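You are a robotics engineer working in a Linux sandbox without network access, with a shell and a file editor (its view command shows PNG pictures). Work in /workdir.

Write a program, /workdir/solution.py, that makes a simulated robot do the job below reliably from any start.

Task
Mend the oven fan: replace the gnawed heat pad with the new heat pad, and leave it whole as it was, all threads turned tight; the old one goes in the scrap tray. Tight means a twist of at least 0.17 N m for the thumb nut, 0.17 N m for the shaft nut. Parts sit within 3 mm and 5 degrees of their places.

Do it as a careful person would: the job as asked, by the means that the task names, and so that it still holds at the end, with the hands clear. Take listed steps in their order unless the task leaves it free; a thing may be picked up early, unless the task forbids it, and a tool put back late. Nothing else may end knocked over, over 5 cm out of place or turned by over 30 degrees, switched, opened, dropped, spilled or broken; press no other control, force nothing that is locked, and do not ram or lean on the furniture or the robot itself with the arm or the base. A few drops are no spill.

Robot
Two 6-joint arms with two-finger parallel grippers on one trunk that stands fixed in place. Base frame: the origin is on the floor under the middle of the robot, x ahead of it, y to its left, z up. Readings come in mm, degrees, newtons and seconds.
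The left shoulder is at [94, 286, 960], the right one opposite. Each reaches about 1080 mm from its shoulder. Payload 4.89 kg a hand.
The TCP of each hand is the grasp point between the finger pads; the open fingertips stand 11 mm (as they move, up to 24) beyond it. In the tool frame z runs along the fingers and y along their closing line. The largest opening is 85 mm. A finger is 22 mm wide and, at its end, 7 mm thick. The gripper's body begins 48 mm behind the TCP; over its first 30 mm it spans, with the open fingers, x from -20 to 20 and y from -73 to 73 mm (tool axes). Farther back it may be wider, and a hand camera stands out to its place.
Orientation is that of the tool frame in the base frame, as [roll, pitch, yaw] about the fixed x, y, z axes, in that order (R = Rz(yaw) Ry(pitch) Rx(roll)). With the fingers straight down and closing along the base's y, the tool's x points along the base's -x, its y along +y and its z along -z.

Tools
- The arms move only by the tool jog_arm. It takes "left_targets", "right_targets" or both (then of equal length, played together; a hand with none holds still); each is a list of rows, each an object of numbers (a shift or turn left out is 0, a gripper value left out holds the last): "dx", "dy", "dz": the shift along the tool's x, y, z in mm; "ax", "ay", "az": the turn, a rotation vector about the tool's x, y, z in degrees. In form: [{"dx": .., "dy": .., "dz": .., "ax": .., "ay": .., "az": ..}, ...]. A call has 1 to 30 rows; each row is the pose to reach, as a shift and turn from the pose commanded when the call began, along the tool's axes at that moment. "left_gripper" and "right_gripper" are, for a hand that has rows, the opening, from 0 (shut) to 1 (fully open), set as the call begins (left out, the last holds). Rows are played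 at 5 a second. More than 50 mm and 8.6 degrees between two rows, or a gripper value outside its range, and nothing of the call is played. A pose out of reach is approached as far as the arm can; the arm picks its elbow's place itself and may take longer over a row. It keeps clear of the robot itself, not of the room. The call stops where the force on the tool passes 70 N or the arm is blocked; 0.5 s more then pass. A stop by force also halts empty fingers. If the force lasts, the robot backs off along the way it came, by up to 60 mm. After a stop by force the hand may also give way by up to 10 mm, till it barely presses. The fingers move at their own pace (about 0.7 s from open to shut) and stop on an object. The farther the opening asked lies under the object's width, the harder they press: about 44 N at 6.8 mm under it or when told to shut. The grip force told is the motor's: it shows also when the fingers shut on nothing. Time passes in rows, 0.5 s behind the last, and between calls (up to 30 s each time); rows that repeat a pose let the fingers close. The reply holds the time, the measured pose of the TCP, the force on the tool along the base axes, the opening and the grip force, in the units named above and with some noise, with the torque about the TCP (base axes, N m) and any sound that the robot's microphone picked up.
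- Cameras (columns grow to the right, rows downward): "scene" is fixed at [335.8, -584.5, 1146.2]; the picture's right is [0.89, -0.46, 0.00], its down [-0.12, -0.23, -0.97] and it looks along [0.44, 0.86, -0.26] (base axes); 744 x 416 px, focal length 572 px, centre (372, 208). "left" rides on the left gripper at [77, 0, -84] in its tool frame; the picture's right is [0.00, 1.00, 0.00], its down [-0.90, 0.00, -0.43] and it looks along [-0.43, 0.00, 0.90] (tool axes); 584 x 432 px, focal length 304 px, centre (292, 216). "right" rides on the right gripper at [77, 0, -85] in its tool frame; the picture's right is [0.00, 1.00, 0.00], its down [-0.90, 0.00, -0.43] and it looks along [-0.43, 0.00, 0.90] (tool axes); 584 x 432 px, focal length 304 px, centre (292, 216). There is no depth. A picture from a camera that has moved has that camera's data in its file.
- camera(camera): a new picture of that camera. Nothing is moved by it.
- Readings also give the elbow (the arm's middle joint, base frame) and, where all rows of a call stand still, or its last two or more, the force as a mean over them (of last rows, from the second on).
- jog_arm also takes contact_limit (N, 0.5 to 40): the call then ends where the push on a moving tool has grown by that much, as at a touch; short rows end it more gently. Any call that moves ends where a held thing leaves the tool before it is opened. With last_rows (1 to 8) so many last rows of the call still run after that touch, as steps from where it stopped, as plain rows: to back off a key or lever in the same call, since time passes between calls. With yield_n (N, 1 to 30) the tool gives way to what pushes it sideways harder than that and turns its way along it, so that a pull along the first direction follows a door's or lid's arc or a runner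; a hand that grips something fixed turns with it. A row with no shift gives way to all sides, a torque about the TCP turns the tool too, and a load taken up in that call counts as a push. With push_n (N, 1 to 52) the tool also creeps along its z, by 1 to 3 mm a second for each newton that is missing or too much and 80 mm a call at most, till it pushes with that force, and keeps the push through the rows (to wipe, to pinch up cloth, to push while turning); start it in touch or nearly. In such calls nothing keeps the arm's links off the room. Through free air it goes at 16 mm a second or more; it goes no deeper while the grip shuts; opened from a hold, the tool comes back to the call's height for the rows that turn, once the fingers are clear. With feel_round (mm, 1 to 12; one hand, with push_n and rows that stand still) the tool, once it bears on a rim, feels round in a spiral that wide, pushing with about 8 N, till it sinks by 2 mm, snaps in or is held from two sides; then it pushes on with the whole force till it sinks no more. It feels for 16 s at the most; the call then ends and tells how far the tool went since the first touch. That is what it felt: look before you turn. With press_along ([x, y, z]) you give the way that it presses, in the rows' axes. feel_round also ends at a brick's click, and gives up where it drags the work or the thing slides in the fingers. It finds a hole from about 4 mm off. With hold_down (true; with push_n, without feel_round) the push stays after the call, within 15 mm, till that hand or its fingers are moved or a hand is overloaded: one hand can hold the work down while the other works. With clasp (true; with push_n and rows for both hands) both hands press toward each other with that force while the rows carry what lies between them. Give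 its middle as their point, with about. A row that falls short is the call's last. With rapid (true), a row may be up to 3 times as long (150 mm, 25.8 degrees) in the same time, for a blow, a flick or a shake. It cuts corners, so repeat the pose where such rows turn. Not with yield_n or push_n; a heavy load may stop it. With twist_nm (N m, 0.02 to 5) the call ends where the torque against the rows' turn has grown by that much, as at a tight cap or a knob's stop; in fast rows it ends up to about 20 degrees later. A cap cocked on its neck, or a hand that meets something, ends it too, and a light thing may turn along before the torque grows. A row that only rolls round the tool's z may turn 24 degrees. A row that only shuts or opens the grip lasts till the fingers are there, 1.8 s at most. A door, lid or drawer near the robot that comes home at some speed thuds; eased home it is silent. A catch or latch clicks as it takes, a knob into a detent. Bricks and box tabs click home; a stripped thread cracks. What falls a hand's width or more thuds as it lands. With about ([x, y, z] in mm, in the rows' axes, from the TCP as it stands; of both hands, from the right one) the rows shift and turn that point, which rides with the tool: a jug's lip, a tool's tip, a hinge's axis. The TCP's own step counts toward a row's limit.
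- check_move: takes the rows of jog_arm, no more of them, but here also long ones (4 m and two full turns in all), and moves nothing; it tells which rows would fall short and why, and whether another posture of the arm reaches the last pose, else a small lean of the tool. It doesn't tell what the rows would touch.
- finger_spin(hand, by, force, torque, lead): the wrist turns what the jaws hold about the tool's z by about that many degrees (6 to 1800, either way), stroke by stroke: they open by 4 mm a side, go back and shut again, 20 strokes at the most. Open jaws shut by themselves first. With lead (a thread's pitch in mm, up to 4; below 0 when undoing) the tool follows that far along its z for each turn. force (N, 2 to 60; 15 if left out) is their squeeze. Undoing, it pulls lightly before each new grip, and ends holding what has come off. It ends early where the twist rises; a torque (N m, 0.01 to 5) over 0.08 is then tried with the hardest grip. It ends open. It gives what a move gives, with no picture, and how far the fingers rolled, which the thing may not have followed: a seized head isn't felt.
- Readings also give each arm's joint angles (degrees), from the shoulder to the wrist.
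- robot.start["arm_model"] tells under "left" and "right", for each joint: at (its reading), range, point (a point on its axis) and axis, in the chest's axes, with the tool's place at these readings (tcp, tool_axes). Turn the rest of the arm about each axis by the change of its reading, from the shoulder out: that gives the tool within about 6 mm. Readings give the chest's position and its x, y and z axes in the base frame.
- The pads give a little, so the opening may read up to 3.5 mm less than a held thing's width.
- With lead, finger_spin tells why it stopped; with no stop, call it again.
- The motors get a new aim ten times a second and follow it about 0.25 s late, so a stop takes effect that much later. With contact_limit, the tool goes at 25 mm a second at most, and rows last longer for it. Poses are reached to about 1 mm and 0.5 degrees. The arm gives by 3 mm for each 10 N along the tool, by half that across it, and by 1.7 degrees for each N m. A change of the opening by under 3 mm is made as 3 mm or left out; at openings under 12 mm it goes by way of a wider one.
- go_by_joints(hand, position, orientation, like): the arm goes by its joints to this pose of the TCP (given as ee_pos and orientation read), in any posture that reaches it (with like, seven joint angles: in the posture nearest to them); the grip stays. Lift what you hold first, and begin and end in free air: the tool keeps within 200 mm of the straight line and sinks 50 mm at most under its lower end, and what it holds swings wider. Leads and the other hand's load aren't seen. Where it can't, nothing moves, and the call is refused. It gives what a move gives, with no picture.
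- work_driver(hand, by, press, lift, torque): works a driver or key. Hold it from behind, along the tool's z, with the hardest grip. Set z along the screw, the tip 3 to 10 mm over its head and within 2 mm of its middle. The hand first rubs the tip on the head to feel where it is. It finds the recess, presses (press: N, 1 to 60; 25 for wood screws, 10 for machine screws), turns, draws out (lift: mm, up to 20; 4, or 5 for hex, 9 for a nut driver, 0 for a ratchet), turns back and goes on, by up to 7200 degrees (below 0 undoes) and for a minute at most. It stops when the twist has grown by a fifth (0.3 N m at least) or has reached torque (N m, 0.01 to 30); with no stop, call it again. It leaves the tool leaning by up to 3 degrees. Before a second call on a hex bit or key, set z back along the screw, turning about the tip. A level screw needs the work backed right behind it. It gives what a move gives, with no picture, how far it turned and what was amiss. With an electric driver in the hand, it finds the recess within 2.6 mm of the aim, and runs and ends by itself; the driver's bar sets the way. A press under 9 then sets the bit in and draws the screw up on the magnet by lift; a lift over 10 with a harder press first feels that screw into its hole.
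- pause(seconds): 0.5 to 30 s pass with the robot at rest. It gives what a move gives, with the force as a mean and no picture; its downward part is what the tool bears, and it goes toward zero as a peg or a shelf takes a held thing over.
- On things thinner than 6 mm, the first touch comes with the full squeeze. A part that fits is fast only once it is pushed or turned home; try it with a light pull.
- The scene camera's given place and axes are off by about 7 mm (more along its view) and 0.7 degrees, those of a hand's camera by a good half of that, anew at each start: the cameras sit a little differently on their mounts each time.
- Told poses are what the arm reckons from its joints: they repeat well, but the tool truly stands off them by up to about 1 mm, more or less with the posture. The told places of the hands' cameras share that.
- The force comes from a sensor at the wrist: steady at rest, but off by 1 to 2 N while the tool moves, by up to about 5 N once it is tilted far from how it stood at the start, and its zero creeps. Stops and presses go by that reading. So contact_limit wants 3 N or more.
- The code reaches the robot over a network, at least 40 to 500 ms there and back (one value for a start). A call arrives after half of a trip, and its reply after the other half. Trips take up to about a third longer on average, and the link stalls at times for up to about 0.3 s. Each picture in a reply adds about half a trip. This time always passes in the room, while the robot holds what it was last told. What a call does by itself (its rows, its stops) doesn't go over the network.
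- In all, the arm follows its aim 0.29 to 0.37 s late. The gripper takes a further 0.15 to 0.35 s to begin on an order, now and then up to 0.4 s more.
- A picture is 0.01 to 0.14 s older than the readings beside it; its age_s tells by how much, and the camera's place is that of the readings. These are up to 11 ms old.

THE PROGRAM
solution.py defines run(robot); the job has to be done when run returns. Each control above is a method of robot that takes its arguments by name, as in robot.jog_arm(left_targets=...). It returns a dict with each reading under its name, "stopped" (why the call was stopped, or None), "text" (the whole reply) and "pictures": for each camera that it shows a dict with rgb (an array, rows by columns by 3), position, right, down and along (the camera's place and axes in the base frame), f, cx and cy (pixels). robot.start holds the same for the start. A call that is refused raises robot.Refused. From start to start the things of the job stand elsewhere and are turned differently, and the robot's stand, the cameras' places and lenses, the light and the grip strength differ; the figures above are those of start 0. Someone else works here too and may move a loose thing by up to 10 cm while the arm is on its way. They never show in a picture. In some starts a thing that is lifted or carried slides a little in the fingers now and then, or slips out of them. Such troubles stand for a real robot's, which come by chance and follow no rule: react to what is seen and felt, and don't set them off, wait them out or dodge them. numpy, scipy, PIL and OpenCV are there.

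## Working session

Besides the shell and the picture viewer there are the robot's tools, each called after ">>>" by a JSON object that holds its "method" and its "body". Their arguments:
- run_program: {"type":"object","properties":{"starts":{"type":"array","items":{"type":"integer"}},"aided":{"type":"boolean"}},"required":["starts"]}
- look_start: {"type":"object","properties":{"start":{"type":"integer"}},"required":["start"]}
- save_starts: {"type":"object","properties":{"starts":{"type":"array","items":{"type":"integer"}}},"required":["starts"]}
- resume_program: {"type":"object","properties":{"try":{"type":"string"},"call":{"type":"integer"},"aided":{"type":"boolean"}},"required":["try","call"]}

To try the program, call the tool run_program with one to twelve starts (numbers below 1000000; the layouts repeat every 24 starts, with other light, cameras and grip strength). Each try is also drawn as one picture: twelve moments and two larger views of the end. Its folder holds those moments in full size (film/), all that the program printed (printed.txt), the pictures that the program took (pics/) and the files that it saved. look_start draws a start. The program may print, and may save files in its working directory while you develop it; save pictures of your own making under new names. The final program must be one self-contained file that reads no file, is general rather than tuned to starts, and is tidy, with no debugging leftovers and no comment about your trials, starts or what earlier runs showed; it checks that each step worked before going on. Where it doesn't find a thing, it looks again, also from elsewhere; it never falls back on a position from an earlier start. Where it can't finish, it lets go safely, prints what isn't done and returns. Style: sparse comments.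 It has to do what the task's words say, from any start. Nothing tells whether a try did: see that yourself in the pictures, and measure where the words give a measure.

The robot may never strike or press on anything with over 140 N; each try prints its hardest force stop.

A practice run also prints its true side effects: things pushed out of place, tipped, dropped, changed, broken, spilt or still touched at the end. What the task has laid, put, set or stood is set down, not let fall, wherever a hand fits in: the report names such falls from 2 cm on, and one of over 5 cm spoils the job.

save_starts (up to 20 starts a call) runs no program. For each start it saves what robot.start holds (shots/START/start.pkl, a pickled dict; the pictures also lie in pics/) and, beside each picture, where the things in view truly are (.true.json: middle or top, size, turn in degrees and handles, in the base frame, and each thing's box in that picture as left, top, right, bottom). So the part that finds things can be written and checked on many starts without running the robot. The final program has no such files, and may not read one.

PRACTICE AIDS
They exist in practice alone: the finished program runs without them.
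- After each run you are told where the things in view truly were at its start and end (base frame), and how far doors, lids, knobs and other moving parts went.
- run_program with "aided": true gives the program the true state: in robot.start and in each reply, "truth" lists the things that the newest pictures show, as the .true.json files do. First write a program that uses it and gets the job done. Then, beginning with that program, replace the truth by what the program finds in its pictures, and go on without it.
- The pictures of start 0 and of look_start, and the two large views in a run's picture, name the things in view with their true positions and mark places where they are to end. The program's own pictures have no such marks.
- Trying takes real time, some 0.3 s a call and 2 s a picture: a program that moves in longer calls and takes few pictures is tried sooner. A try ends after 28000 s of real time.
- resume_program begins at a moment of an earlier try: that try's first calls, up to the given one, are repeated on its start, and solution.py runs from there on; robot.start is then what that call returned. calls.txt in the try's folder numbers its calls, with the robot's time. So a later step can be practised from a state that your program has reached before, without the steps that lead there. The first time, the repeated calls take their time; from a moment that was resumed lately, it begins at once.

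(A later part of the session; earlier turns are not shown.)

```bash
cd /workdir && tail -5 reg23_new.txt; grep -c . reg23_new.txt; pgrep -af python | head; wc -l src/*.py; cat build.sh
```

```text
ok       031_start33 176+3 thumb nut True <832 397 739 t0> 1.17 err 1.6 dt 0 T [832.0, 396.0, 747.0] t0 was True [832.  396.7 739.3] t2.1 9s 
ok       031_start33 193+3 thumb nut True <845 398 739 t0> 1.16 err 1.7 dt 0 T [845.0, 397.0, 747.0] t0 was True [844.7 398.1 739. ] t0.0 9s 
ok       031_start33 196+4 thumb nut True <845 398 739 t0> 1.11 err 1.9 dt 0 T [845.0, 397.0, 747.0] t0 was True [844.8 398.4 739. ] t0.0 12s 
ok       031_start33 210+3 impeller True <803 248 739 t0> 1.14 err 1.5 dt 0 T [803.0, 247.0, 749.0] t0 was True [802.6 248.  739. ] t0.0 11s 
ok       031_start33 213+4 impeller True <803 248 739 t0> 1.13 err 1.4 dt 0 T [803.0, 247.0, 749.0] t0 was True [802.7 247.9 739. ] t0.0 14s 
170
  222 src/a_geometry.py
  203 src/b_parts.py
  319 src/c_vision.py
  160 src/d_arm.py
  201 src/d_scene.py
  717 src/e_job.py
   27 src/x_bay.py
   25 src/x_drag.py
   23 src/x_flip.py
   15 src/x_jam.py
   21 src/x_torque.py
   28 src/y_inject.py
  101 src/z_dev.py
 2062 total
#!/bin/bash
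cd /workdir; cat src/[a-e]_*.py > solution.py
if [ "$1" != final ]; then cat src/z_dev.py >> solution.py; fi
if [ "$1" == inject ]; then cat src/y_inject.py >> solution.py; fi
python -m py_compile solution.py && wc -l solution.py
```

```bash
cd /workdir && cat src/e_job.py
```

```text
# The job

TIGHT, TIGHT_ENOUGH = 0.28, 0.22
APPROACH = 75       # the last stretch toward a part, which is gone by feel


class Job:
    def __init__(self, robot):
        self.arms = [Arm(robot, 'left'), Arm(robot, 'right')]
        self.scene = Scene()
        self.held = None        # the part in the hand,
        self.grasp = None       # and how it is held

    # Moving about

    def near_fan(self, ahead, aside, height, swing=0.0, lean=0.0):
        """A tool pose, given along and across the arm's bearing to the fan."""
        facing = frame(*self.scene.fan[:3, 3], self.arm.bearing(self.scene.fan))
        return self.arm.within_reach(facing @ pointing_down(ahead, aside, height, swing, lean))

    def clear_height(self, tool, width):
        """The height from which on the hand at this place is clear of everything."""
        balls, bench = self.arm.balls(tool, width), self.scene.bench
        if self.held:
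            balls = np.vstack([balls, dots(apply(self.load_at(tool), self.held.shape.samples[::3, :3]))])
        for height in bench + np.arange(230, 49, -10):
            lifted = balls + (0, 0, height - tool[2, 3], 0)
            if self.scene.gap(lifted) < 11 or underside(lifted) < bench + 25:
                break
        return height + 10

    def wall_gap(self, tool):
        """How far the forearm is from where a wall may stand: outside the box round the bench and the robot."""
        free = np.vstack([self.scene.outline] + [arm.base[:2] for arm in self.arms])
        offsets = (free - self.arm.wrist(tool)[0][:2]) @ self.scene.fan[:2, :2]
        return 20 + min(*offsets.max(0), *-offsets.min(0))

    def overreach(self, pose):
        """By how much the bench under the pose lies too far off for an upright hand."""
        return max(0, self.arm.stretch(pointing_down(*pose[:2, 3], self.scene.bench)) - MAX_STRETCH)

    def off_wall(self, tool, gap, most):
        """The pose moved toward the fan till the forearm keeps that gap."""
        inward = (self.scene.fan - tool)[:3, 3] * (1, 1, 0)
        for by in range(0, most + 1, 5):
            moved = self.arm.slid(tool, inward * by / max(norm(inward), most))
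            if self.wall_gap(moved) >= gap:
                break
        return moved

    def cleared(self, tool):
        """The pose moved, if need be, to where the hand and the forearm are clear."""
        tool = self.off_wall(tool, 80, 120)
        return self.arm.within_reach(raised(tool, max(0, self.clear_height(tool, FULL_OPENING) - tool[2, 3])))

    def route(self, goal, width):
        """Poses up, across and down to the goal. A load is turned at the end that is away from the fan."""
        arm = self.arm
        stops = [arm.aim, goal]
        if self.held and abs(arm.swing(goal) - arm.swing(arm.aim)) > 30:
            near, far = sorted(stops, key=lambda pose: apart(pose, self.scene.fan))
            stops.insert(1, arm.within_reach(arm.slid(near, (far - near)[:3, 3])))
        corners, gap = [arm.aim], min(65, self.wall_gap(arm.aim), self.wall_gap(goal)) - 1
        for start, end in zip(stops, stops[1:]):
            straight = [start] + arm.path(start, end, 10)
            poses = [self.off_wall(pose, gap, 250) for pose in straight]
            heights = np.array([max(self.clear_height(pose, width), pose[2, 3]) for pose in poses])
            tops, bends = ridge(heights), ridge(np.array(list(map(apart, straight, poses))))
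            corners += [arm.within_reach(raised(poses[i], np.interp(i, tops, heights[tops]) - poses[i][2, 3]))
                        for i in sorted({*tops, *bends})]
        if self.held:
            corners.insert(1, corners[1])
        return [pose for start, end in zip(corners, corners[1:] + [goal])
                for pose in arm.path(start, end, self.pace(start, end))]

    def pace(self, start, end):
        """The length of a row. A nut nears the fan slowly: dropped at speed, it would fly in under the bracket."""
        if not self.held:
            return 40
        nearing = apart(end, self.scene.fan) < min(100, apart(start, self.scene.fan) - 5)
        return 13 if nearing and self.held.is_nut else 28

    def travel(self, goal, width=None):
        arm = self.arm
        route = [arm.aim] + self.route(goal, max(arm.width, width or 0))
        arrived = arm.follow(route[1:], width)
        self.check_grip()
        if not arrived:
            reason, reached = arm.stopped, np.argmin([norm(step_between(arm.tool, pose)) for pose in route])
            arm.follow(route[:reached + 1][::-1][:6])
            raise Blocked(f'the arm was stopped on its way ({reason})')

    def clearance(self, tool, grasp, but=None):
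        """The room round the hand at this pose and on its way there. No finger may reach over the tray's wall."""
        scene = self.scene
        shut, wide = (self.arm.balls(tool, width) for width in (grasp.width, grasp.opening))
        swept = np.vstack([wide - np.r_[by * tool[:3, 2], 0] for by in (0, 20, 45, APPROACH)])
        gap = min(scene.gap(swept, but), scene.gaps(shut, but).min() + 3)
        if not scene.is_in_tray(tool[:3, 3]):
            gap = min(gap, TRAY.distance(apply(inverse(scene.tray.pose), wide[:, :3])).min())
        return gap

    def strain(self, tool, grasp, but=None):
        """How ill the hand fits in at this pose."""
        arm, scene = self.arm, self.scene
        swing = arm.swing(tool)
        if abs(swing) > MAX_SWING or arm.stretch(tool) > MAX_STRETCH:
            return np.inf
        gap = self.clearance(tool, grasp, but)
        if but and gap < 2 and scene.gaps(arm.balls(backed(tool, APPROACH), grasp.opening)).min() < 2:
            return np.inf
        sunk = scene.bench + 1.2 - min(underside(arm.balls(tool, width)) for width in (grasp.width, grasp.opening))
        walled = np.interp(self.wall_gap(tool), (45, 70, 150), (100, 20, 0))
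        folded = -tool[:3, 2] @ arm.wrist(tool)[1] - 0.65
        turn = abs(swing - arm.swing(arm.aim)) if self.held else 0
        return (8 * max(0, sunk) + np.interp(gap, (-40, -4, 1, 6, 25), (154, 60, 21, 5, 0))
                + walled + 250 * max(0, folded) + abs(swing) / 60 + turn / 40)

    # Seeing

    def look(self):
        view = self.arm.look()
        if self.held:
            view.cover(self.held.shape, self.load_at(view.tool))
        self.scene.chart(view)
        return view

    def look_from(self, tools):
        views = []
        for tool in tools:
            with suppress(Blocked):
                self.travel(tool, None if self.held else FULL_OPENING)
            views.append(self.look())
        return views

    def ring(self, centre, height, swings):
        """Views of a place from several sides."""
        facing = frame(*centre[:2, 3], self.scene.bench, self.arm.bearing(centre))
        tools = [facing @ frame(yaw=swing) @ pointing_down(-60, 0, height) for swing in swings]
        return self.look_from(self.cleared(self.arm.within_reach(tool, 20, height)) for tool in tools)

    def search(self, part):
        """Look for the part where it was last, then round the fan, and make sure of it from close by."""
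        scene = self.scene
        places = [self.near_fan(ahead, aside, 0) for ahead, aside in ((0, 0), (-50, -190), (-50, 190), (-50, -330))]
        for place in places if part.pose is None else [part.pose] + places:
            if on_plan(scene.inland, place[None, :3, 3]) > 0:
                views = self.ring(place, 230, (-120, 0, 120))
                scene.recheck(views, part)
                if scene.identify(views, part, place):
                    views = self.ring(part.pose, max(130, part.pose[2, 3] - scene.bench + 100), (135, 45, -45, -135))
                    if scene.identify(views, part, part.pose):
                        return
        raise Unfinished(f'the {part.name} is not to be seen')

    def find_fan(self):
        for lean, yaw, rise in ((22, 0, 0), (22, 30, 0), (22, -30, 0), (8, 0, 40), (32, 15, 40), (32, -15, 40)):
            for arm in self.arms:
                arm.move(pointing_down(*raised(arm.home, rise)[:3, 3], yaw, lean), FULL_OPENING, 40)
                rotor, support = spot_rotor(arm.look())
                if support > 0.6 and self.confirm_fan(rotor):
                    return
        raise Unfinished('the fan is not to be seen')

    def confirm_fan(self, rotor):
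        scene = self.scene
        self.arm, idle = sorted(self.arms, key=lambda arm: arm.stretch(pointing_down(*rotor[:3, 3])))
        idle.move(pointing_down(450, idle.side * 340, 1180), step=40)
        scene.fan = raised(rotor, -scene.impeller.level)
        self.arm.move(self.near_fan(-100, 0, 270, 0, 10), FULL_OPENING, 40)
        view = self.arm.look()
        rotor, support = spot_rotor(view)
        if support > 0.55:
            scene.fan = raised(rotor, -scene.impeller.level)
            self.calibrate([view], rotor)
        return support > 0.55

    def calibrate(self, views, rotor):
        """Find the fan's place and the camera's true mount together, from views all round the impeller."""
        arm, scene = self.arm, self.scene
        for place in ((-30, 0, 200, 0, 25), (-50, 30, 205, -60), (-20, 0, 210, -115), (-30, 0, 200, -70, 20),
                      (-5, 0, 200, 0), (-30, 0, 200, 70, 20), (-20, 0, 210, 115), (-110, 0, 280, 60)):
            if not arm.move(self.near_fan(*place), step=40):
                raise Unfinished(f'the arm was stopped over the fan ({arm.stopped})')
            views.append(arm.look())
        for reach in (14, 3):
            rotor, support, arm.mount = fit(views, ROTOR, rotor, LEVEL, reach, calibrate=True)
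        if support < 0.5:
            raise Unfinished('the fan could not be measured')
        for view in views:
            view.cover(ROTOR, rotor)
        clamp = raised(rotor, scene.plate.level - scene.impeller.level)
        clamp = fit(views, CLAMP, best_turn(views, CLAMP, clamp, 180), (0, 0, 0, 0, 0, 10))[0]
        fan = raised(clamp, -scene.plate.level)
        scene.set_fan(min(fan, fan @ frame(yaw=180), key=lambda pose: pose[0, 1]), rotor)
        for view in views:
            view.set_mount(arm.mount)
            scene.chart(view, under_things=True)

    def measure_studs(self):
        """With the impeller off, the line of the thumb nuts and the side of the coil show."""
        scene = self.scene
        views = self.look_from(self.near_fan(0, 0, 185, swing) for swing in (-80, 0, 80))
        clamp, support, _ = fit(views, CLAMP, scene.seat(scene.plate), FLAT)
        if support < 0.4 or apart(clamp, scene.fan) > 4:
            raise Unfinished('the thumb nuts could not be measured')

        def bench_at_coil(fan):
            points = apply(fan, 0.8 * COIL.rim + COIL.middle + (0, 9, 0))[None]
            return sum(read(view.coloured('bench'), view.project(points)).sum() for view in views)

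        fan = frame(*(scene.fan + clamp)[:2, 3] / 2, scene.bench, yaw_of(clamp))
        scene.set_fan(min(fan, fan @ frame(yaw=180), key=bench_at_coil), scene.seat(scene.impeller))

    def seat_error(self, part):
        """How far off its seat the part is seen to be, as (aside, up, turned)."""
        views, seat = [self.look()], self.scene.seat(part)
        if part.is_nut:
            start = best_of(views, part.shape, [raised(seat, by) for by in range(-2, 15)])
            pose, support, _ = fit(views, part.shape, start, (0, 0.5, 5, 0, 0, 0), 3)
        else:
            pose, support, _ = fit(views, part.shape, seat, (5, 5, 5, 5, 5, 5))
        if support < 0.35 or colour_share(views, part, pose) < 0.5:
            return np.inf, np.inf, np.inf
        error = step_between(seat, pose)
        return norm(error[:2]), abs(error[2]), norm(error[3:])

    def is_seated(self, part):
        """Judged from where the hand is and, in case of doubt, from all round."""
        limits, seat = (2.8, 2.4, 3.5), self.scene.seat(part)
        if np.less(self.seat_error(part), limits).all():
            return True
        self.search(part)
        turn = 0 if part.is_nut else np.hypot(tilt_of(part.pose), wrap(yaw_of(part.pose) - yaw_of(seat), 180))
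        return np.less((apart(part.pose, seat), abs(part.pose - seat)[2, 3], turn), limits).all()

    # Holding

    def load_at(self, tool):
        return tool @ inverse(self.grasp.tool)

    def tool_for(self, pose, headroom=30):
        return self.arm.within_reach(pose @ self.grasp.tool, headroom, inverse(self.grasp.tool)[2, 3])

    def strain_at(self, pose):
        tool = self.tool_for(pose)
        return self.strain(tool, self.grasp) + 2 * tilt_of(self.load_at(tool))

    def holds_squarely(self):
        return lean_of(self.grasp.tool) < (12 if self.held.is_nut else 18)

    def take(self, part, pose, width):
        self.held, self.grasp = part, Grasp(inverse(pose) @ self.arm.tool, width, width + (8 if part.is_nut else 14))
        part.pose, part.fitted = None, False

    def release(self):
        part, self.held = self.held, None
        pose = self.load_at(self.arm.tool)
        part.pose = frame(*pose[:3, 3], yaw_of(pose))
        self.arm.grip(self.grasp.opening)

    def check_grip(self):
        part = self.held
        if part and (self.arm.width < self.grasp.width - 6 or 'left the tool' in self.arm.stopped):
            self.release()
            raise Slipped(f'the {part.name} slipped out of the fingers')

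    def check_hold(self):
        """See whether the part has slid in the fingers, and where it is now."""
        self.check_grip()
        view, shape = self.arm.look(), self.held.shape
        believed = self.load_at(view.tool)
        if self.held.is_nut:
            slid, slack, least = [raised(believed, -z) for z in range(-4, 11)], (0, 0, 3, 0, 0, 0), 3.5
        else:
            pivot = view.tool @ frame(z=fingertip(view.width) - 8)
            slid = [pivot @ frame(x, 0, z, pitch=pitch) @ inverse(pivot) @ believed
                    for x, z, pitch in product((0, -3, 3, -6, 6), (0, -3, 3, 6), range(-24, 25, 4))]
            slack, least = (8, 8, 8, 8, 8, 8), 1.5
        fits = [fit([view], shape, start, slack, 4)[:2] for start in (believed, best_of([view], shape, slid, 2.5))]
        pose, support = max(fits, key=lambda result: result[1])
        points = shape.edges(apply(inverse(pose), view.camera[:3, 3]))[0]
        moved = norm(view.project(apply(pose, points)) - view.project(apply(believed, points)), axis=1).mean()
        if support > 0.3 and moved > least:
            self.grasp.tool = inverse(pose) @ view.tool
        return moved > least

    # Picking up

    def choose_grasp(self, part, bound_for, failed):
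        arm = self.arm

        def reaching(grasp):
            """The tool's pose, leaned as far as is needed here and where the part is bound for."""
            tool, about = grasp.tool, fingertip(grasp.width) - 6
            if bound_for is not None and lean_of(tool) < 20:
                tool = inverse(bound_for) @ arm.within_reach(bound_for @ tool, 30, about)
< truncated lines 301-396 >
...nut or part.is_slab and abs(pose[2, 2]) > 0.8
            slides = flat and part.shape.lowest(pose) < self.scene.bench + 20
            drags = 8 if grasp is None else 3 if self.clearance(pose @ grasp.tool, grasp, part) < 0 else -1
            if slides and len(pressed) < drags + len(failed) and self.drag_clear(part, pressed):
                continue
            if grasp is None:
                self.search(part)
                if abs(step_between(pose, part.pose)).max() < 3:
                    raise Unfinished(f'the {part.name} lies where the hand does not fit')
                continue
            try:
                if self.approach(part, grasp) and (self.grab if grasp.lined_up is None else self.pry_up)(part, grasp):
                    return
            except Blocked:
                failed.append(pose @ grasp.tool)
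                continue
            arm.grip(grasp.opening)
            arm.back_off(max(0, APPROACH + (arm.aim - pose @ grasp.tool)[:3, 3] @ arm.aim[:3, 2]))
            if not self.scene.locate(self.look(), part) or abs(step_between(pose, part.pose)).max() < 3:
                failed.append(pose @ grasp.tool)
                self.search(part)
        raise Unfinished(f'the {part.name} could not be picked up')

    def fetch(self, part, bound_for=None):
        if part.is_nut and self.scene.is_on_pin(part) and tilt_of(part.pose) < 15:
            self.unscrew(part)
        else:
            self.pick(part, bound_for)

    # Setting down

    def choose_spot(self, part, failed):
        """A bare place for the held part, near its seat and away from the bench's edges, the more so if it rolls."""
        arm, scene, grasp = self.arm, self.scene, self.grasp
        stood = attitude(part.shape, grasp.tool, grasp.width)
        stood = np.eye(4) if stood is None else stood
        room = depth_in(tidied(scene.bare, 5, 3) & ~scene.taken(8))
        grid = np.mgrid[-390:391:15, -390:391:15].reshape(2, -1).T
        places = at_height(grid + scene.seat(part)[:2, 3], scene.bench)
        brink = np.maximum(0, 120 - on_plan(scene.inland, places))
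        costs = norm(grid, axis=1) + 5 * np.maximum(0, 120 - scene.leeway(places)) + brink
        if not part.is_slab:
            costs += 2 * brink + np.maximum(0, grid @ scene.front[:2])
        options = []
        for yaw in yaw_of(self.load_at(arm.tool)) + np.arange(0, 360, 30):
            spare = np.min([on_plan(room, places + frame(yaw=yaw)[:3, 0] * x) - radius for x, radius in part.room], 0)
            total = costs / 12 + np.maximum(0, 15 - spare) / 3 + 2 * np.maximum(0, -spare)
            options += [(total[i], (places[i], yaw)) for i in np.flatnonzero(spare > -10)]

        def trouble(spot):
            tool = frame(*spot[0], spot[1]) @ stood @ grasp.tool
            if arm.stretch(raised(tool, 70)) > MAX_STRETCH:
                return np.inf
            return self.strain(tool, grasp) + 60 * likeness(tool, failed)

        spot = cheapest(options, trouble, 160)
        if spot is None:
            raise Unfinished(f'there is no room to put the {part.name} down')
        return frame(*spot[0], spot[1]) @ stood

    def set_down(self, pose):
        """Returns whether the held part came to rest at the pose's height; if so it is let go and looked at."""
        arm, part = self.arm, self.held
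        self.travel(self.tool_for(raised(pose, 38), 0))
        self.check_hold()
        tool = self.tool_for(pose)
        tool = raised(tool, part.shape.lowest(pose) - part.shape.lowest(self.load_at(tool)))
        arm.move(raised(tool, 22), step=15)
        short = arm.feel_to(raised(tool, -6), 4, 14) - 6
        self.check_grip()
        if short > 7:
            arm.rise(30)
            return False
        self.release()
        part.pose[2, 3] = pose[2, 3]
        arm.back_off(60)
        if tilt_of(pose) > 8 or not self.scene.locate(self.look(), part):
            self.search(part)
        return True

    def park(self, part):
        failed = []
        for _ in range(5):
            spot = self.choose_spot(part, failed)
            with suppress(Blocked):
                if self.set_down(spot):
                    return
                self.ring(self.arm.tool, 230, (-60, 60))
            failed.append(spot @ self.grasp.tool)
        raise Unfinished(f'the {part.name} could not be put down')

    def lay_in_tray(self, part):
        """Returns whether the held part was set down in the tray."""
        scene, tray = self.scene, self.scene.tray

        def trouble(place):
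            return self.strain_at(tray.pose @ place)

        places = [(np.hypot(x, y) / 10, frame(x, y, 4, yaw)) for x, y, yaw in product((0, -8, 8), (0, -8, 8), (0, 180))]
        place = cheapest(places, trouble, np.inf)
        if place is None:
            return False
        # From right above, the part would hide the tray.
        beside = min((tray.pose @ place @ frame(0, y, 100) for y in (-90, 90)),
                     key=lambda pose: apart(pose, self.arm.aim) + 2 * self.overreach(pose))
        self.travel(self.cleared(beside @ self.grasp.tool))
        if not scene.locate(self.look(), tray):
            return False
        place = cheapest(places, trouble, np.inf)
        return place is not None and self.set_down(tray.pose @ place)

    def slip_over(self, part):
        """Lower the held part over its pins and let it go there. Returns whether it went down."""
        arm = self.arm
        rest = raised(self.scene.seat(part), THREAD * part.is_nut)
        turns = range(0, 360, 15) if part.is_nut else (0, 180) if part is self.scene.new_pad else (0,)
        rest = cheapest([(0, rest @ frame(yaw=yaw)) for yaw in turns],
                        lambda pose: self.strain_at(raised(pose, 10)), np.inf)
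        if rest is None:
            return False
        lift = self.scene.bench + part.guide + 11 - rest[2, 3]
        for attempt in range(3):
            self.travel(raised(self.tool_for(rest, lift), lift))
            if self.check_hold():
                arm.move(raised(self.tool_for(rest, lift), lift))
            tool = self.tool_for(rest, lift)
            short = arm.feel_to(raised(tool, -4), 5, 18 if part.is_nut else 12) - 4
            self.check_grip()
            if short > 3 and (part.is_nut or attempt):
                arm.jog([np.zeros(6)] * 2, push_n=8, feel_round=4 + attempt, press_along=arm.downward)
                self.check_grip()
            if arm.tool[2, 3] < tool[2, 3] + 3:
                self.release()
                return True
            arm.rise(tool[2, 3] + lift - arm.tool[2, 3], 8)
        return False

    # Threads

    def free_swing(self, nut):
        """The swing at which the fingers close across the plate, far from its flanges and from the shaft."""
        return wrap(yaw_of(self.scene.fan) - self.arm.bearing(self.scene.seat(nut)), 180)

    def stroke_ends(self, nut):
        """Swings at which open fingers clear the flanges. A leaning hand keeps its knuckles short of the shaft."""
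        free, swings = self.free_swing(nut), np.arange(-164, 165, 2)
        if nut.offset:
            if lean_of(self.turning_pose(nut, 0, free)) > 0.2:
                return free - 55, free + 55
            swings = swings[abs(wrap(swings - free, 180)) > 50]
        return [swings[abs(swings - end).argmin()] for end in (-150, 150)]

    def turning_pose(self, nut, rise, swing):
        """A hand that has to lean holds the nut higher, to clear the plate."""
        seat = frame(*nut.felt) @ self.scene.seat(nut)
        tool = pointing_down(*seat[:3, 3], self.arm.bearing(seat) + swing)
        tool = self.arm.within_reach(raised(tool, nut.grip + fingertip(nut.width)), 20, fingertip(nut.width) - 6)
        return raised(tool, rise + lean_of(tool) / 4)

    def grip_nut(self, nut):
        self.arm.grip(nut.width - 12)
        if abs(self.arm.width - nut.width) > 4:
            self.arm.grip(nut.width + 15)
            raise Slipped(f'the {nut.name} is not between the fingers')

    def loosen_grip(self, nut):
        self.arm.grip(nut.width + 8)

    def turn_nut(self, nut, *stroke, **options):
        """One stroke. The pin pulls the hand toward its true place, which is noted."""
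        self.arm.roll(*stroke, **options)
        nut.felt = np.clip(nut.felt + 0.6 * (self.arm.tool - self.arm.aim)[:2, 3], -3, 3)

    def lifts_freely(self):
        arm, start, low = self.arm, self.arm.aim, self.arm.tool[2, 3]
        arm.follow([raised(start, 3)] * 3)
        if arm.tool[2, 3] > low + 0.7 and arm.rise(6, 2, contact_limit=10):
            return True
        arm.move(start)
        return False

    def unscrew(self, nut):
        arm, (start, end) = self.arm, self.stroke_ends(nut)
        advance, rise = PITCH * (end - start) / 360, np.clip((nut.pose - self.scene.seat(nut))[2, 3], 0, THREAD)
        tool = self.turning_pose(nut, rise, start)
        self.travel(backed(tool, 26), nut.width + 10)
        if arm.feel_to(tool, 5, 8, -tool[:3, 2]) > 2.5:
            raise Unfinished(f'the fingers do not get round the {nut.name}')
        for _ in range(round(2 * THREAD / advance)):
            self.grip_nut(nut)
            self.turn_nut(nut, end - start, min(advance, THREAD - rise))
            rise = min(rise + advance, THREAD)
            if rise > THREAD - 1.5 and self.lifts_freely():
                pose = frame(*backed(arm.tool, -nut.grip - fingertip(nut.width))[:3, 3], yaw_of(arm.tool))
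                self.take(nut, fit([arm.look()], nut.shape, pose, (0.05, 0.5, 5, 0, 0, 0))[0], nut.width)
                return
            self.loosen_grip(nut)
            arm.hop_to(self.turning_pose(nut, rise, start))
        raise Unfinished(f'the {nut.name} does not come off')

    def tighten(self, nut):
        """Turn on in small steps till the nut is tight. Returns the twist that was reached."""
        arm, idle = self.arm, self.arm.moment
        self.grip_nut(nut)
        total = most = 0.0
        while total < 60 and most < TIGHT:
            angle = np.clip((TIGHT - arm.moment + idle) / 0.03, 3, 8)
            arm.jog([(0, 0, 0, 0, 0, angle)] * 3)
            total, most = total + angle, max(most, arm.moment - idle)
        self.loosen_grip(nut)
        return most

    def screw_down(self, nut):
        """Turn the nut, which lies on its thread, till it is tight. Returns whether it has gone all the way down."""
        arm, (end, start) = self.arm, self.stroke_ends(nut)
        advance, rise, resisted, nut.felt = PITCH * (start - end) / 360, THREAD, False, (0, 0)
        arm.move(self.turning_pose(nut, rise, arm.swing(arm.aim)), step=5)
        for _ in range(round(4 * THREAD / advance)):
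            swing = self.free_swing(nut) + 10 if resisted else start
            arm.hop_to(self.turning_pose(nut, rise, swing))
            if not resisted:
                self.grip_nut(nut)
                arm.jog([(0, 0, 1, 0, 0, 0)])
                self.turn_nut(nut, end - start, -min(advance, rise), 23 if rise > 1.5 else 11, twist_nm=0.1)
                resisted = arm.stopped
                self.loosen_grip(nut)
            elif (reached := self.tighten(nut)) >= TIGHT_ENOUGH:
                print(f'The {nut.name} {"is tight" if rise < 1 else "jams"} at {reached:.2f} N m.')
                nut.pose = raised(self.scene.seat(nut), rise)
                return rise < 1
            else:
                resisted = False
            rise = max(rise - PITCH * (swing - arm.swing(arm.tool)) / 360, 0)
        raise Unfinished(f'the {nut.name} does not get tight')

    # Steps

    def survey(self):
        self.find_fan()
        views = self.look_from(self.near_fan(*place) for place in ((-110, 140, 260), (-110, 0, 260), (-130, -180, 260)))
        for part in (self.scene.tray, self.scene.new_pad):
            if not self.scene.identify(views, part, self.scene.fan):
                self.search(part)
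        self.scene.chart(views[-1], under_things=True)

    def remove(self, part):
        if not self.scene.stands_on_bench(part):
            self.fetch(part)
            self.park(part)
        return self.scene.stands_on_bench(part)

    def scrap(self, part):
        scene = self.scene
        self.fetch(part)
        if not (self.holds_squarely() and self.lay_in_tray(part)):
            self.park(part)
        if not scene.locate(self.look(), scene.tray):
            self.search(scene.tray)
        return tilt_of(part.pose) < 5 and scene.is_in_tray(apply(part.pose, part.shape.corners))

    def refit(self, part):
        seat = self.scene.seat(part)
        self.fetch(part, None if part is self.scene.new_pad else seat)
        if not (self.holds_squarely() and self.slip_over(part)):
            return False
        down = not part.is_nut or self.screw_down(part)
        self.arm.back_off(35 if part.is_nut else 45, 15)
        if down and self.is_seated(part):
            part.pose, part.fitted = seat, True
        return part.fitted

    def persist(self, step, part):
        """Try a step till it has worked. In between, the part is put down or looked for."""
        for _ in range(10):
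            try:
                with suppress(Blocked):
                    if step(part):
                        return
                if self.held:
                    self.park(part)
            except Slipped as reason:
                print(f'Trying again: {reason}.')
                self.search(part)
        raise Unfinished(f'all tries with the {part.name} failed')

    def steps(self):
        scene = self.scene
        stack = [scene.plate, *scene.thumb_nuts, scene.impeller, scene.shaft_nut]
        steps = [('find the fan, the new pad and the tray', self.survey)]
        for part in stack[::-1]:
            steps.append((f'take off the {part.name}', partial(self.persist, self.remove, part)))
            if part is scene.impeller:
                steps.append(('measure the studs', self.measure_studs))
        steps.append(('put the gnawed pad in the tray', partial(self.persist, self.scrap, scene.old_pad)))
        for part in [scene.new_pad] + stack:
            steps.append((f'fit the {part.name}', partial(self.persist, self.refit, part)))
        return steps

    def withdraw(self):
        if self.held:
            self.park(self.held)
        if self.scene.inland is not None:
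            self.arm.grip(self.arm.width + 8)
            self.arm.back_off(40)
            self.travel(self.near_fan(-200, 0, 280), FULL_OPENING)


def run(robot):
    job = Job(robot)
    steps = job.steps()
    try:
        while steps:
            steps[0][1]()
            steps.pop(0)
    except (Unfinished, Slipped, robot.Refused) as reason:
        print(f'Stopped: {reason}. Not done: {"; ".join(name for name, _ in steps)}.')
    try:
        job.withdraw()
    except (Unfinished, Slipped, robot.Refused) as reason:
        print(f'The hand could not be cleared: {reason}.')
    if not steps:
        print('The heat pad is replaced and the fan is whole again.')
```

```bash
cd /workdir && sed -n 295,402p src/e_job.py; grep -vc '^ok' reg23_new.txt; grep -v '^ok' reg23_new.txt; grep -v '^ok' reg23.txt
```

```text
        def reaching(grasp):
            """The tool's pose, leaned as far as is needed here and where the part is bound for."""
            tool, about = grasp.tool, fingertip(grasp.width) - 6
            if bound_for is not None and lean_of(tool) < 20:
                tool = inverse(bound_for) @ arm.within_reach(bound_for @ tool, 30, about)
            return arm.within_reach(part.pose @ tool, 20, about)

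        def trouble(grasp):
            if bound_for is not None and lean_of(grasp.tool) < 20:
                if abs(arm.swing(bound_for @ grasp.tool)) > MAX_SWING - 10:
                    return np.inf
            tool = reaching(grasp)
            lean = step_between(part.pose @ grasp.tool, tool)[3:]
            if grasp.width * abs(np.radians(lean[0])) > 16:     # one fingertip would pass over the part
                return np.inf
            return self.strain(tool, grasp, part) + norm(lean) + 20 * likeness(tool, failed)

        leans = [lean_of(part.pose @ grasp.tool) for _, grasp in part.grasps]
        grasp = cheapest([(cost + lean / 6, grasp) for (cost, grasp), lean in zip(part.grasps, leans)
                          if lean < MAX_LEAN], trouble, 160)
        return grasp and replace(grasp, tool=inverse(part.pose) @ reaching(grasp))

    def approach(self, part, grasp):
        """Bring the open fingers round the part, looking on the way. Returns whether all was as expected."""
        play = 2.5 if grasp.lined_up is None else 6
        for distance, tolerance in ((APPROACH, 25), (24, 5), (0, 5)):
            expected = part.pose
            goal = self.arm.within_reach(backed(expected @ grasp.tool, distance))
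            if distance == APPROACH:
                self.travel(goal, grasp.opening)
            elif self.arm.feel_to(goal, 4, 12 * (distance == 0), -goal[:3, 2]) > play:
                return False
            if not self.scene.may_be_there(self.look(), part):
                return False
            if abs(step_between(expected, part.pose)).max() > tolerance:
                return False
        return True

    def grab(self, part, grasp):
        """Shut the fingers and draw the part out. Returns whether it came along."""
        arm, start = self.arm, self.arm.aim
        arm.grip(grasp.width - 12)
        if not -4 < arm.width - grasp.width < 2.2:
            return False
        on_pin, tucked_in = self.scene.is_on_pin(part), part.is_nut and self.scene.is_overhung(part)
        pose = fit([arm.look()], part.shape, part.pose, part.slack, 8)[0]
        self.take(part, pose, grasp.width)
        if on_pin:
            free = arm.rise(max(5, self.scene.bench + part.guide + 3 - pose[2, 3]), 5, contact_limit=15)
        else:
            free = arm.back_off(APPROACH if tucked_in else 20, 5, contact_limit=15)
        self.check_grip()
        if not free:
            arm.feel_to(start, 15, 3)
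            self.release()
        return free

    def pry_up(self, part, grasp):
        """Pinch the impeller's rim. As the hand rises, the disc swings into line with the fingers."""
        arm = self.arm
        arm.grip(0)
        if arm.rise(80, 3, contact_limit=20) and arm.width < 4:
            self.take(part, arm.tool @ inverse(grasp.lined_up), grasp.width)
        return self.held is part

    def drag_clear(self, part, tried):
        """Press on a part that can't be gripped and slide it to more room or nearer. Returns whether it tried."""
        arm, scene, shut = self.arm, self.scene, Grasp(None, 0, 0)
        outline = apply(part.pose, part.shape.rim + part.shape.middle)
        tool = cheapest([(cost, arm.within_reach(tool, 40, fingertip(0))) for cost, tool in part.presses()],
                        lambda tool: self.strain(tool, shut, part) + 20 * likeness(tool, tried), 160)

        def dragged(way):
            return arm.within_reach(shifted(tool, way), 40, fingertip(0))

        def room(way):
            points = np.vstack([outline + share * way for share in (0.15, 0.3, 0.6, 1)])
            gaps = np.minimum(scene.gaps(dots(points), part), on_plan(scene.inland, points))
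            trouble = self.strain(dragged(way), shut, part) + 2 * self.overreach(shifted(part.pose, way))
            return gaps.mean() + min(0, gaps.min()) - trouble / 8

        if tool is None or self.clearance(tool, shut, part) < -1.5:
            return False
        tried.append(tool)
        way, above = max(at_height(circle(36), 0), key=room), raised(tool, 4 if part.is_nut else 20)
        with suppress(Blocked):
            self.travel(arm.within_reach(backed(above, APPROACH)), 0)
            if arm.feel_to(above, 4, 15, -tool[:3, 2]) < 3:
                arm.feel_to(raised(tool, -3), 4, 20)
                end = raised(dragged(way), arm.aim[2, 3] - tool[2, 3])
                arm.follow([arm.aim] * 7 + arm.path(arm.aim, end, 2.5), push_n=7, press_along=arm.downward)
                arm.rise(5)
            arm.back_off(max(20, APPROACH + (arm.aim - above)[:3, 3] @ tool[:3, 2]))
        self.search(part)
        return True

    def pick(self, part, bound_for):
        arm, failed, pressed = self.arm, [], []
        for _ in range(16):
            pose, grasp = part.pose, self.choose_grasp(part, bound_for, failed)
            flat = part.is_nut or part.is_slab and abs(pose[2, 2]) > 0.8
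            slides = flat and part.shape.lowest(pose) < self.scene.bench + 20
            drags = 8 if grasp is None else 3 if self.clearance(pose @ grasp.tool, grasp, part) < 0 else -1
            if slides and len(pressed) < drags + len(failed) and self.drag_clear(part, pressed):
                continue
            if grasp is None:
                self.search(part)
2
BAD      030_start33 14+3 shaft nut True <889 329 862 t84> 0.85 err 0.8 dt 9 T [891.0, 337.0, 862.0] t93 was True [888.7 329.1 861.7] t83.8 9s 
BAD      031_start38 28+4 impeller False <1158 359 741 t0> -0.05 err 392.1 dt 72 T [769.0, 364.0, 802.0] t72 was False [1157.6  359.3  740.9] t0.0 12s 
BAD      030_start33 14+3 shaft nut True <889 329 862 t84> 0.85 err 0.8 dt 9 T [891.0, 337.0, 862.0] t93 was True [888.7 329.1 861.7] t83.8 8s 
BAD      031_start38 28+4 impeller False <1158 359 741 t0> -0.05 err 392.1 dt 72 T [769.0, 364.0, 802.0] t72 was False [1157.6  359.3  740.9] t0.0 16s 
```

```bash
cd /workdir && cat src/d_scene.py src/y_inject.py
```

```text
# What is known of the bench and the things on it

class Scene:
    def __init__(self):
        self.fan = None
        self.blades = 0.0
        self.bare = np.zeros(PLAN_SIZE[::-1], bool)
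        self.top = self.bare.copy()
        self.inland = self.outline = None
        self.shaft_nut = Part('shaft nut', SHAFT_NUT, 'black', 0, 24, 5, 0, 128)
        self.impeller = Part('impeller', IMPELLER, 'light', 45, 26, 6, 0, 110)
        self.thumb_nuts = [Part('thumb nut', THUMB_NUT, 'brass', 0, 24, 3, x, 86) for x in (-STUD, STUD)]
        self.plate = Part('clamp plate', PLATE, 'grey', 180, 56, 4.5, 0, 83)
        self.old_pad = Part('gnawed pad', PAD, 'brown', 180, 54, 3, 0, 70)
        self.new_pad = Part('new pad', PAD, 'white', 180, 54, 3, 0, 70, fitted=False)
        self.tray = Part('scrap tray', TRAY, 'red', 180, 118, fitted=False)
        self.parts = [self.shaft_nut, self.impeller, *self.thumb_nuts, self.plate, self.old_pad,
                      self.new_pad, self.tray]

    @property
    def bench(self):
        return self.fan[2, 3]

    @property
    def front(self):
        return -self.fan[:3, 1] * np.sign(self.fan[:3, 1] @ self.fan[:3, 3])

    def seat(self, part):
        yaw = self.blades if part is self.impeller else 0
        return self.fan @ frame(part.offset, 0, part.level, yaw)

    def set_fan(self, fan, rotor):
        self.fan, self.blades = fan, wrap(yaw_of(rotor) - yaw_of(fan))
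        for part in self.parts:
            if part.fitted:
                part.pose = self.seat(part)

    def is_on_pin(self, part):
        return part.pose[2, 3] > self.bench + 50 and apart(part.pose, self.seat(part)) < 6

    def is_in_tray(self, points):
        return self.tray.pose is not None and (abs(apply(inverse(self.tray.pose), points)[..., :2]) < (90, 60)).all()

    def is_overhung(self, part):
        column = np.vstack([apply(raised(part.pose, by), part.shape.corners) for by in range(30, 131, 10)])
        return self.gaps(dots(column), part).min() < 6

    def floor_at(self, part, pose):
        return self.bench + 4 * (part is not self.tray and self.is_in_tray(pose[:3, 3]))

    def stands_on_bench(self, part):
        return tilt_of(part.pose) < 0.1 and part.pose[2, 3] < self.bench + 3

    def obstacles(self, but=None):
        return [(BRACKET, self.fan)] + [(TRAY_WALLS if part is self.tray else part.shape, part.pose)
                                        for part in self.parts if part.pose is not None and part is not but]

    def gaps(self, balls, but=None):
        """How far each ball is from the known things, up to 25 mm."""
        gaps = np.full(len(balls), 25.0)
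        for shape, pose in self.obstacles(but):
            local = apply(inverse(pose), balls[:, :3])
            near = (abs(local) < abs(shape.corners).max(0) + 25 + balls[:, 3:]).all(1)
            gaps[near] = np.minimum(gaps[near], shape.distance(local[near]) - balls[near, 3])
        return gaps

    def leeway(self, points):
        """How far the points are from the sides and the back of the known bench top."""
        before = np.maximum((points - self.fan[:3, 3]) @ self.front - 50, 0)
        return on_plan(self.inland, points - np.outer(before, self.front))

    def gap(self, balls, but=None):
        """How clear the balls are. What lies beside or behind the known bench top counts as a steep bank."""
        banks = 0.45 * (balls[:, 2] - self.bench) + 0.9 * np.maximum(self.leeway(balls[:, :3]), -130) - balls[:, 3] / 2
        gaps = self.gaps(balls, but)
        return min(banks.min(), gaps.min() - 0.3 * np.sum(gaps < 0))

    def collides(self, part, pose):
        """Whether the part would lie deep in a known thing."""
        points = np.vstack([part.shape.rim * (scale, scale, 0.5) for scale in (0.95, 0.6)]) + part.shape.middle
        return part is not self.tray and self.gaps(dots(apply(pose, points)), part).min() < -3

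    def hovers(self, part, pose):
        """Whether the part would rest on neither the bench nor a known thing."""
        points = apply(pose, part.shape.samples[:, :3])
        return min(points[:, 2].min() - self.bench, self.gaps(dots(points), part).min()) > 15

    def taken(self, margin):
        """The cells under the things whose places are known."""
        plan = np.zeros(self.bare.shape, np.uint8)
        for shape, pose in self.obstacles():
            fill(plan, to_cells(apply(pose, shape.corners)), 1, margin / CELL)
        return plan > 0

    def chart(self, view, under_things=False):
        """Note where the picture shows the bench to be bare, and so how far its top goes."""
        seen = np.prod([view.beside(shape.hulls, pose) for shape, pose in self.obstacles()
                        if pose is self.fan or pose[2, 3] > self.bench + 50], axis=0)
        bare = view.plan(seen * cv2.medianBlur(view.coloured('bench'), 3), self.bench) > 0.5
        rows, columns = np.indices(bare.shape)
        column, row = to_cells(view.camera[:3, 3])
        near = np.hypot(rows - row, columns - column) * CELL < 1.5 * (view.camera[2, 3] - self.bench)
        self.bare = np.where(near & (view.plan(seen, self.bench) > 0.99), bare, self.bare | bare)
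        self.top |= tidied(self.bare, 5, 5) | (under_things and self.taken(10))
        self.inland = depth_in(tidied(self.top, 1, 15))
        self.outline = PLAN_CORNER + CELL * np.argwhere(abs(self.inland - 20) < CELL)[::4, ::-1]

    def level_guesses(self, view, part):
        guesses = [raised(guess, self.floor_at(part, guess) - self.bench) for guess in view.spot(part, self.bench)]
        covered = any(other.fitted and not other.offset and other.level >= part.level
                      for other in self.parts if other is not part)
        return guesses if covered else guesses + [raised(self.seat(part), THREAD * part.is_nut)]

    def rate(self, views, part, guess, slack):
        """How well the part fits the pictures near the guess (0 if it doesn't), and at what pose."""
        if colour_share(views, part, guess) < 0.3:
            return 0.0, guess
        pose, support, _ = fit(views, part.shape, guess, slack)
        colour = colour_share(views, part, pose)
        outline = apply(pose, part.shape.rim + part.shape.middle)
        plausible = (np.median(on_plan(self.inland, outline)) > -20 and part.shape.lowest(pose) > self.bench - 3
                     and not self.collides(part, pose) and not self.hovers(part, pose))
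        return (support + 0.3 * colour) * (plausible and support > 0.35 and colour > 0.55), pose

    def accept(self, part, found, least):
        """Take the best of the rated poses, turned as like the last one as the part's symmetry allows."""
        rating, pose = max(found, key=lambda result: result[0], default=(0, None))
        if rating > least:
            if tilt_of(pose) < 2:
                pose = frame(*pose[:3, 3], yaw_of(pose))
            if part.pose is not None and tilt_of(pose) < 45:
                turn = yaw_of(part.pose) - yaw_of(pose)
                pose = pose @ frame(yaw=turn - (wrap(turn, part.period) if part.period else 0))
            part.pose = pose
        return rating > least

    def locate(self, view, part):
        """Update the part's pose from one view. Returns whether it is seen."""
        view.screens = self.obstacles(part)
        guesses = [] if part.pose is None else [part.pose]
        if part.pose is None or tilt_of(part.pose) < 0.1:
            guesses += self.level_guesses(view, part)
        found = [self.rate([view], part, guess, part.slack) for guess in guesses]
        if part.pose is not None and found[0][0] > 0.5:
            found[0] = found[0][0] + 0.1, found[0][1]
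        return self.accept(part, found, 0.5)

    def may_be_there(self, view, part):
        """Like locate, but content with a part that known things hide."""
        view.screens = self.obstacles(part)
        return len(view.match_colour(part, part.pose)) < 50 or self.locate(view, part)

    def identify(self, views, part, centre):
        """Find the part, however it lies, in views from several sides. Returns whether it is seen."""
        for view in views:
            view.screens = self.obstacles(part)
        shape, found = part.shape, []
        level = [guess for view in views[-3:] for guess in self.level_guesses(view, part)]
        guesses = [] if part is self.tray else hunt(views, part, centre, self)
        guesses += [raised(guess, 8) for guess in level[-1:] if guess[2, 3] > self.bench + 50]
        if part.is_nut:
            attitudes = [(0, 0), (0, 180), *product(range(0, 360, 30), [90]), *product(range(0, 360, 60), (50, 130))]
            guesses = [frame(*apply(guess, shape.middle), *angles) @ frame(*-shape.middle)
                       for guess in guesses for angles in attitudes]
        elif shape is not PAD:
            guesses += [shape.flipped(guess) for guess in guesses]
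        for guess in guesses + [part.pose] * (part.pose is not None):
            if part is self.impeller:
                guess = best_turn(views, shape, guess, 45)
            found.append(self.rate(views, part, self.right_side_up(views, part, guess), FREE))
        found = sorted((result for result in found if result[0]), key=lambda result: -result[0])
        level += [shape.settled(pose, self.floor_at(part, pose)) for _, pose in found[:6]]
        for guess in distinct(level, shape, 1.5):
            rating, pose = self.rate(views, part, guess, FLAT)
            found.append((rating + 0.05, pose))
        found = [(rating, self.right_side_up(views, part, pose)) for rating, pose in found]
        return self.accept(part, [(rating - doubt(views, part, pose), pose) for rating, pose in found], 0.65)

    def recheck(self, views, but):
        """Find anew the loose things that the views show to be gone from their places."""
        for part in self.parts:
            if part is not but and part.pose is not None and not part.fitted:
                for view in views:
                    view.screens = self.obstacles(part)
                matches = [view.match_colour(part, part.pose) for view in views]
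                shares = [match.mean() for match in matches if len(match) > 70]
                if len(shares) > 1 and max(shares) < 0.5:
                    self.identify(views, part, part.pose)

    def right_side_up(self, views, part, pose):
        """Choose among the poses that share one outline."""
        other = part.shape.flipped(pose)
        if part.shape is PAD and pose[2, 2] < 0:
            pose = other
        elif part is self.shaft_nut:
            pose = max(pose, other, key=lambda pose: hollowness(views, pose) + 0.15 * pose[2, 2])
        if part.is_nut and abs(pose[2, 2]) < 0.99:
            pose = frame(*pose[:3, 3], np.degrees(np.arctan2(pose[1, 2], pose[0, 2])), tilt_of(pose))
        return pose

# ---- injected drops (development only) ----
_travel = Job.travel
_DROPS = {}
def _travel2(self, goal, width=None):
    arm = self.arm
    if 'rng' not in _DROPS: _DROPS['rng'] = np.random.default_rng(int(abs(self.arms[0].home[:3, 3] @ (1000, 100, 10) + self.arms[1].home[:3, 3] @ (7, 70, 700))) + SEED)
    rng = _DROPS['rng']
    if self.held:
        route = self.route(goal, arm.width)
        key = self.held, _S.get('phase')
        if len(route) > 7 and key not in _DROPS and rng.random() < CHANCE.get(self.held.name, 0.35):
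            _DROPS[key] = True
            k = rng.integers(1, len(route) - 4)
            arm.follow(route[:k])
            w = self.grasp.width
            _log('INJECT', self.held.name, _fmt(self.load_at(arm.tool)))
            arm.follow([route[k - 1]] + route[k:k + 3], w + 12)
            arm.grip(w - 12)
            self.check_grip()
    return _travel(self, goal, width)
Job.travel = _travel2
_persist = Job.persist
def _persist2(self, step, part):
    _S['phase'] = step.__name__ + str(self.scene.old_pad.fitted)
    return _persist(self, step, part)
Job.persist = _persist2
SEED, CHANCE = 0, {'impeller': 0.2}
```

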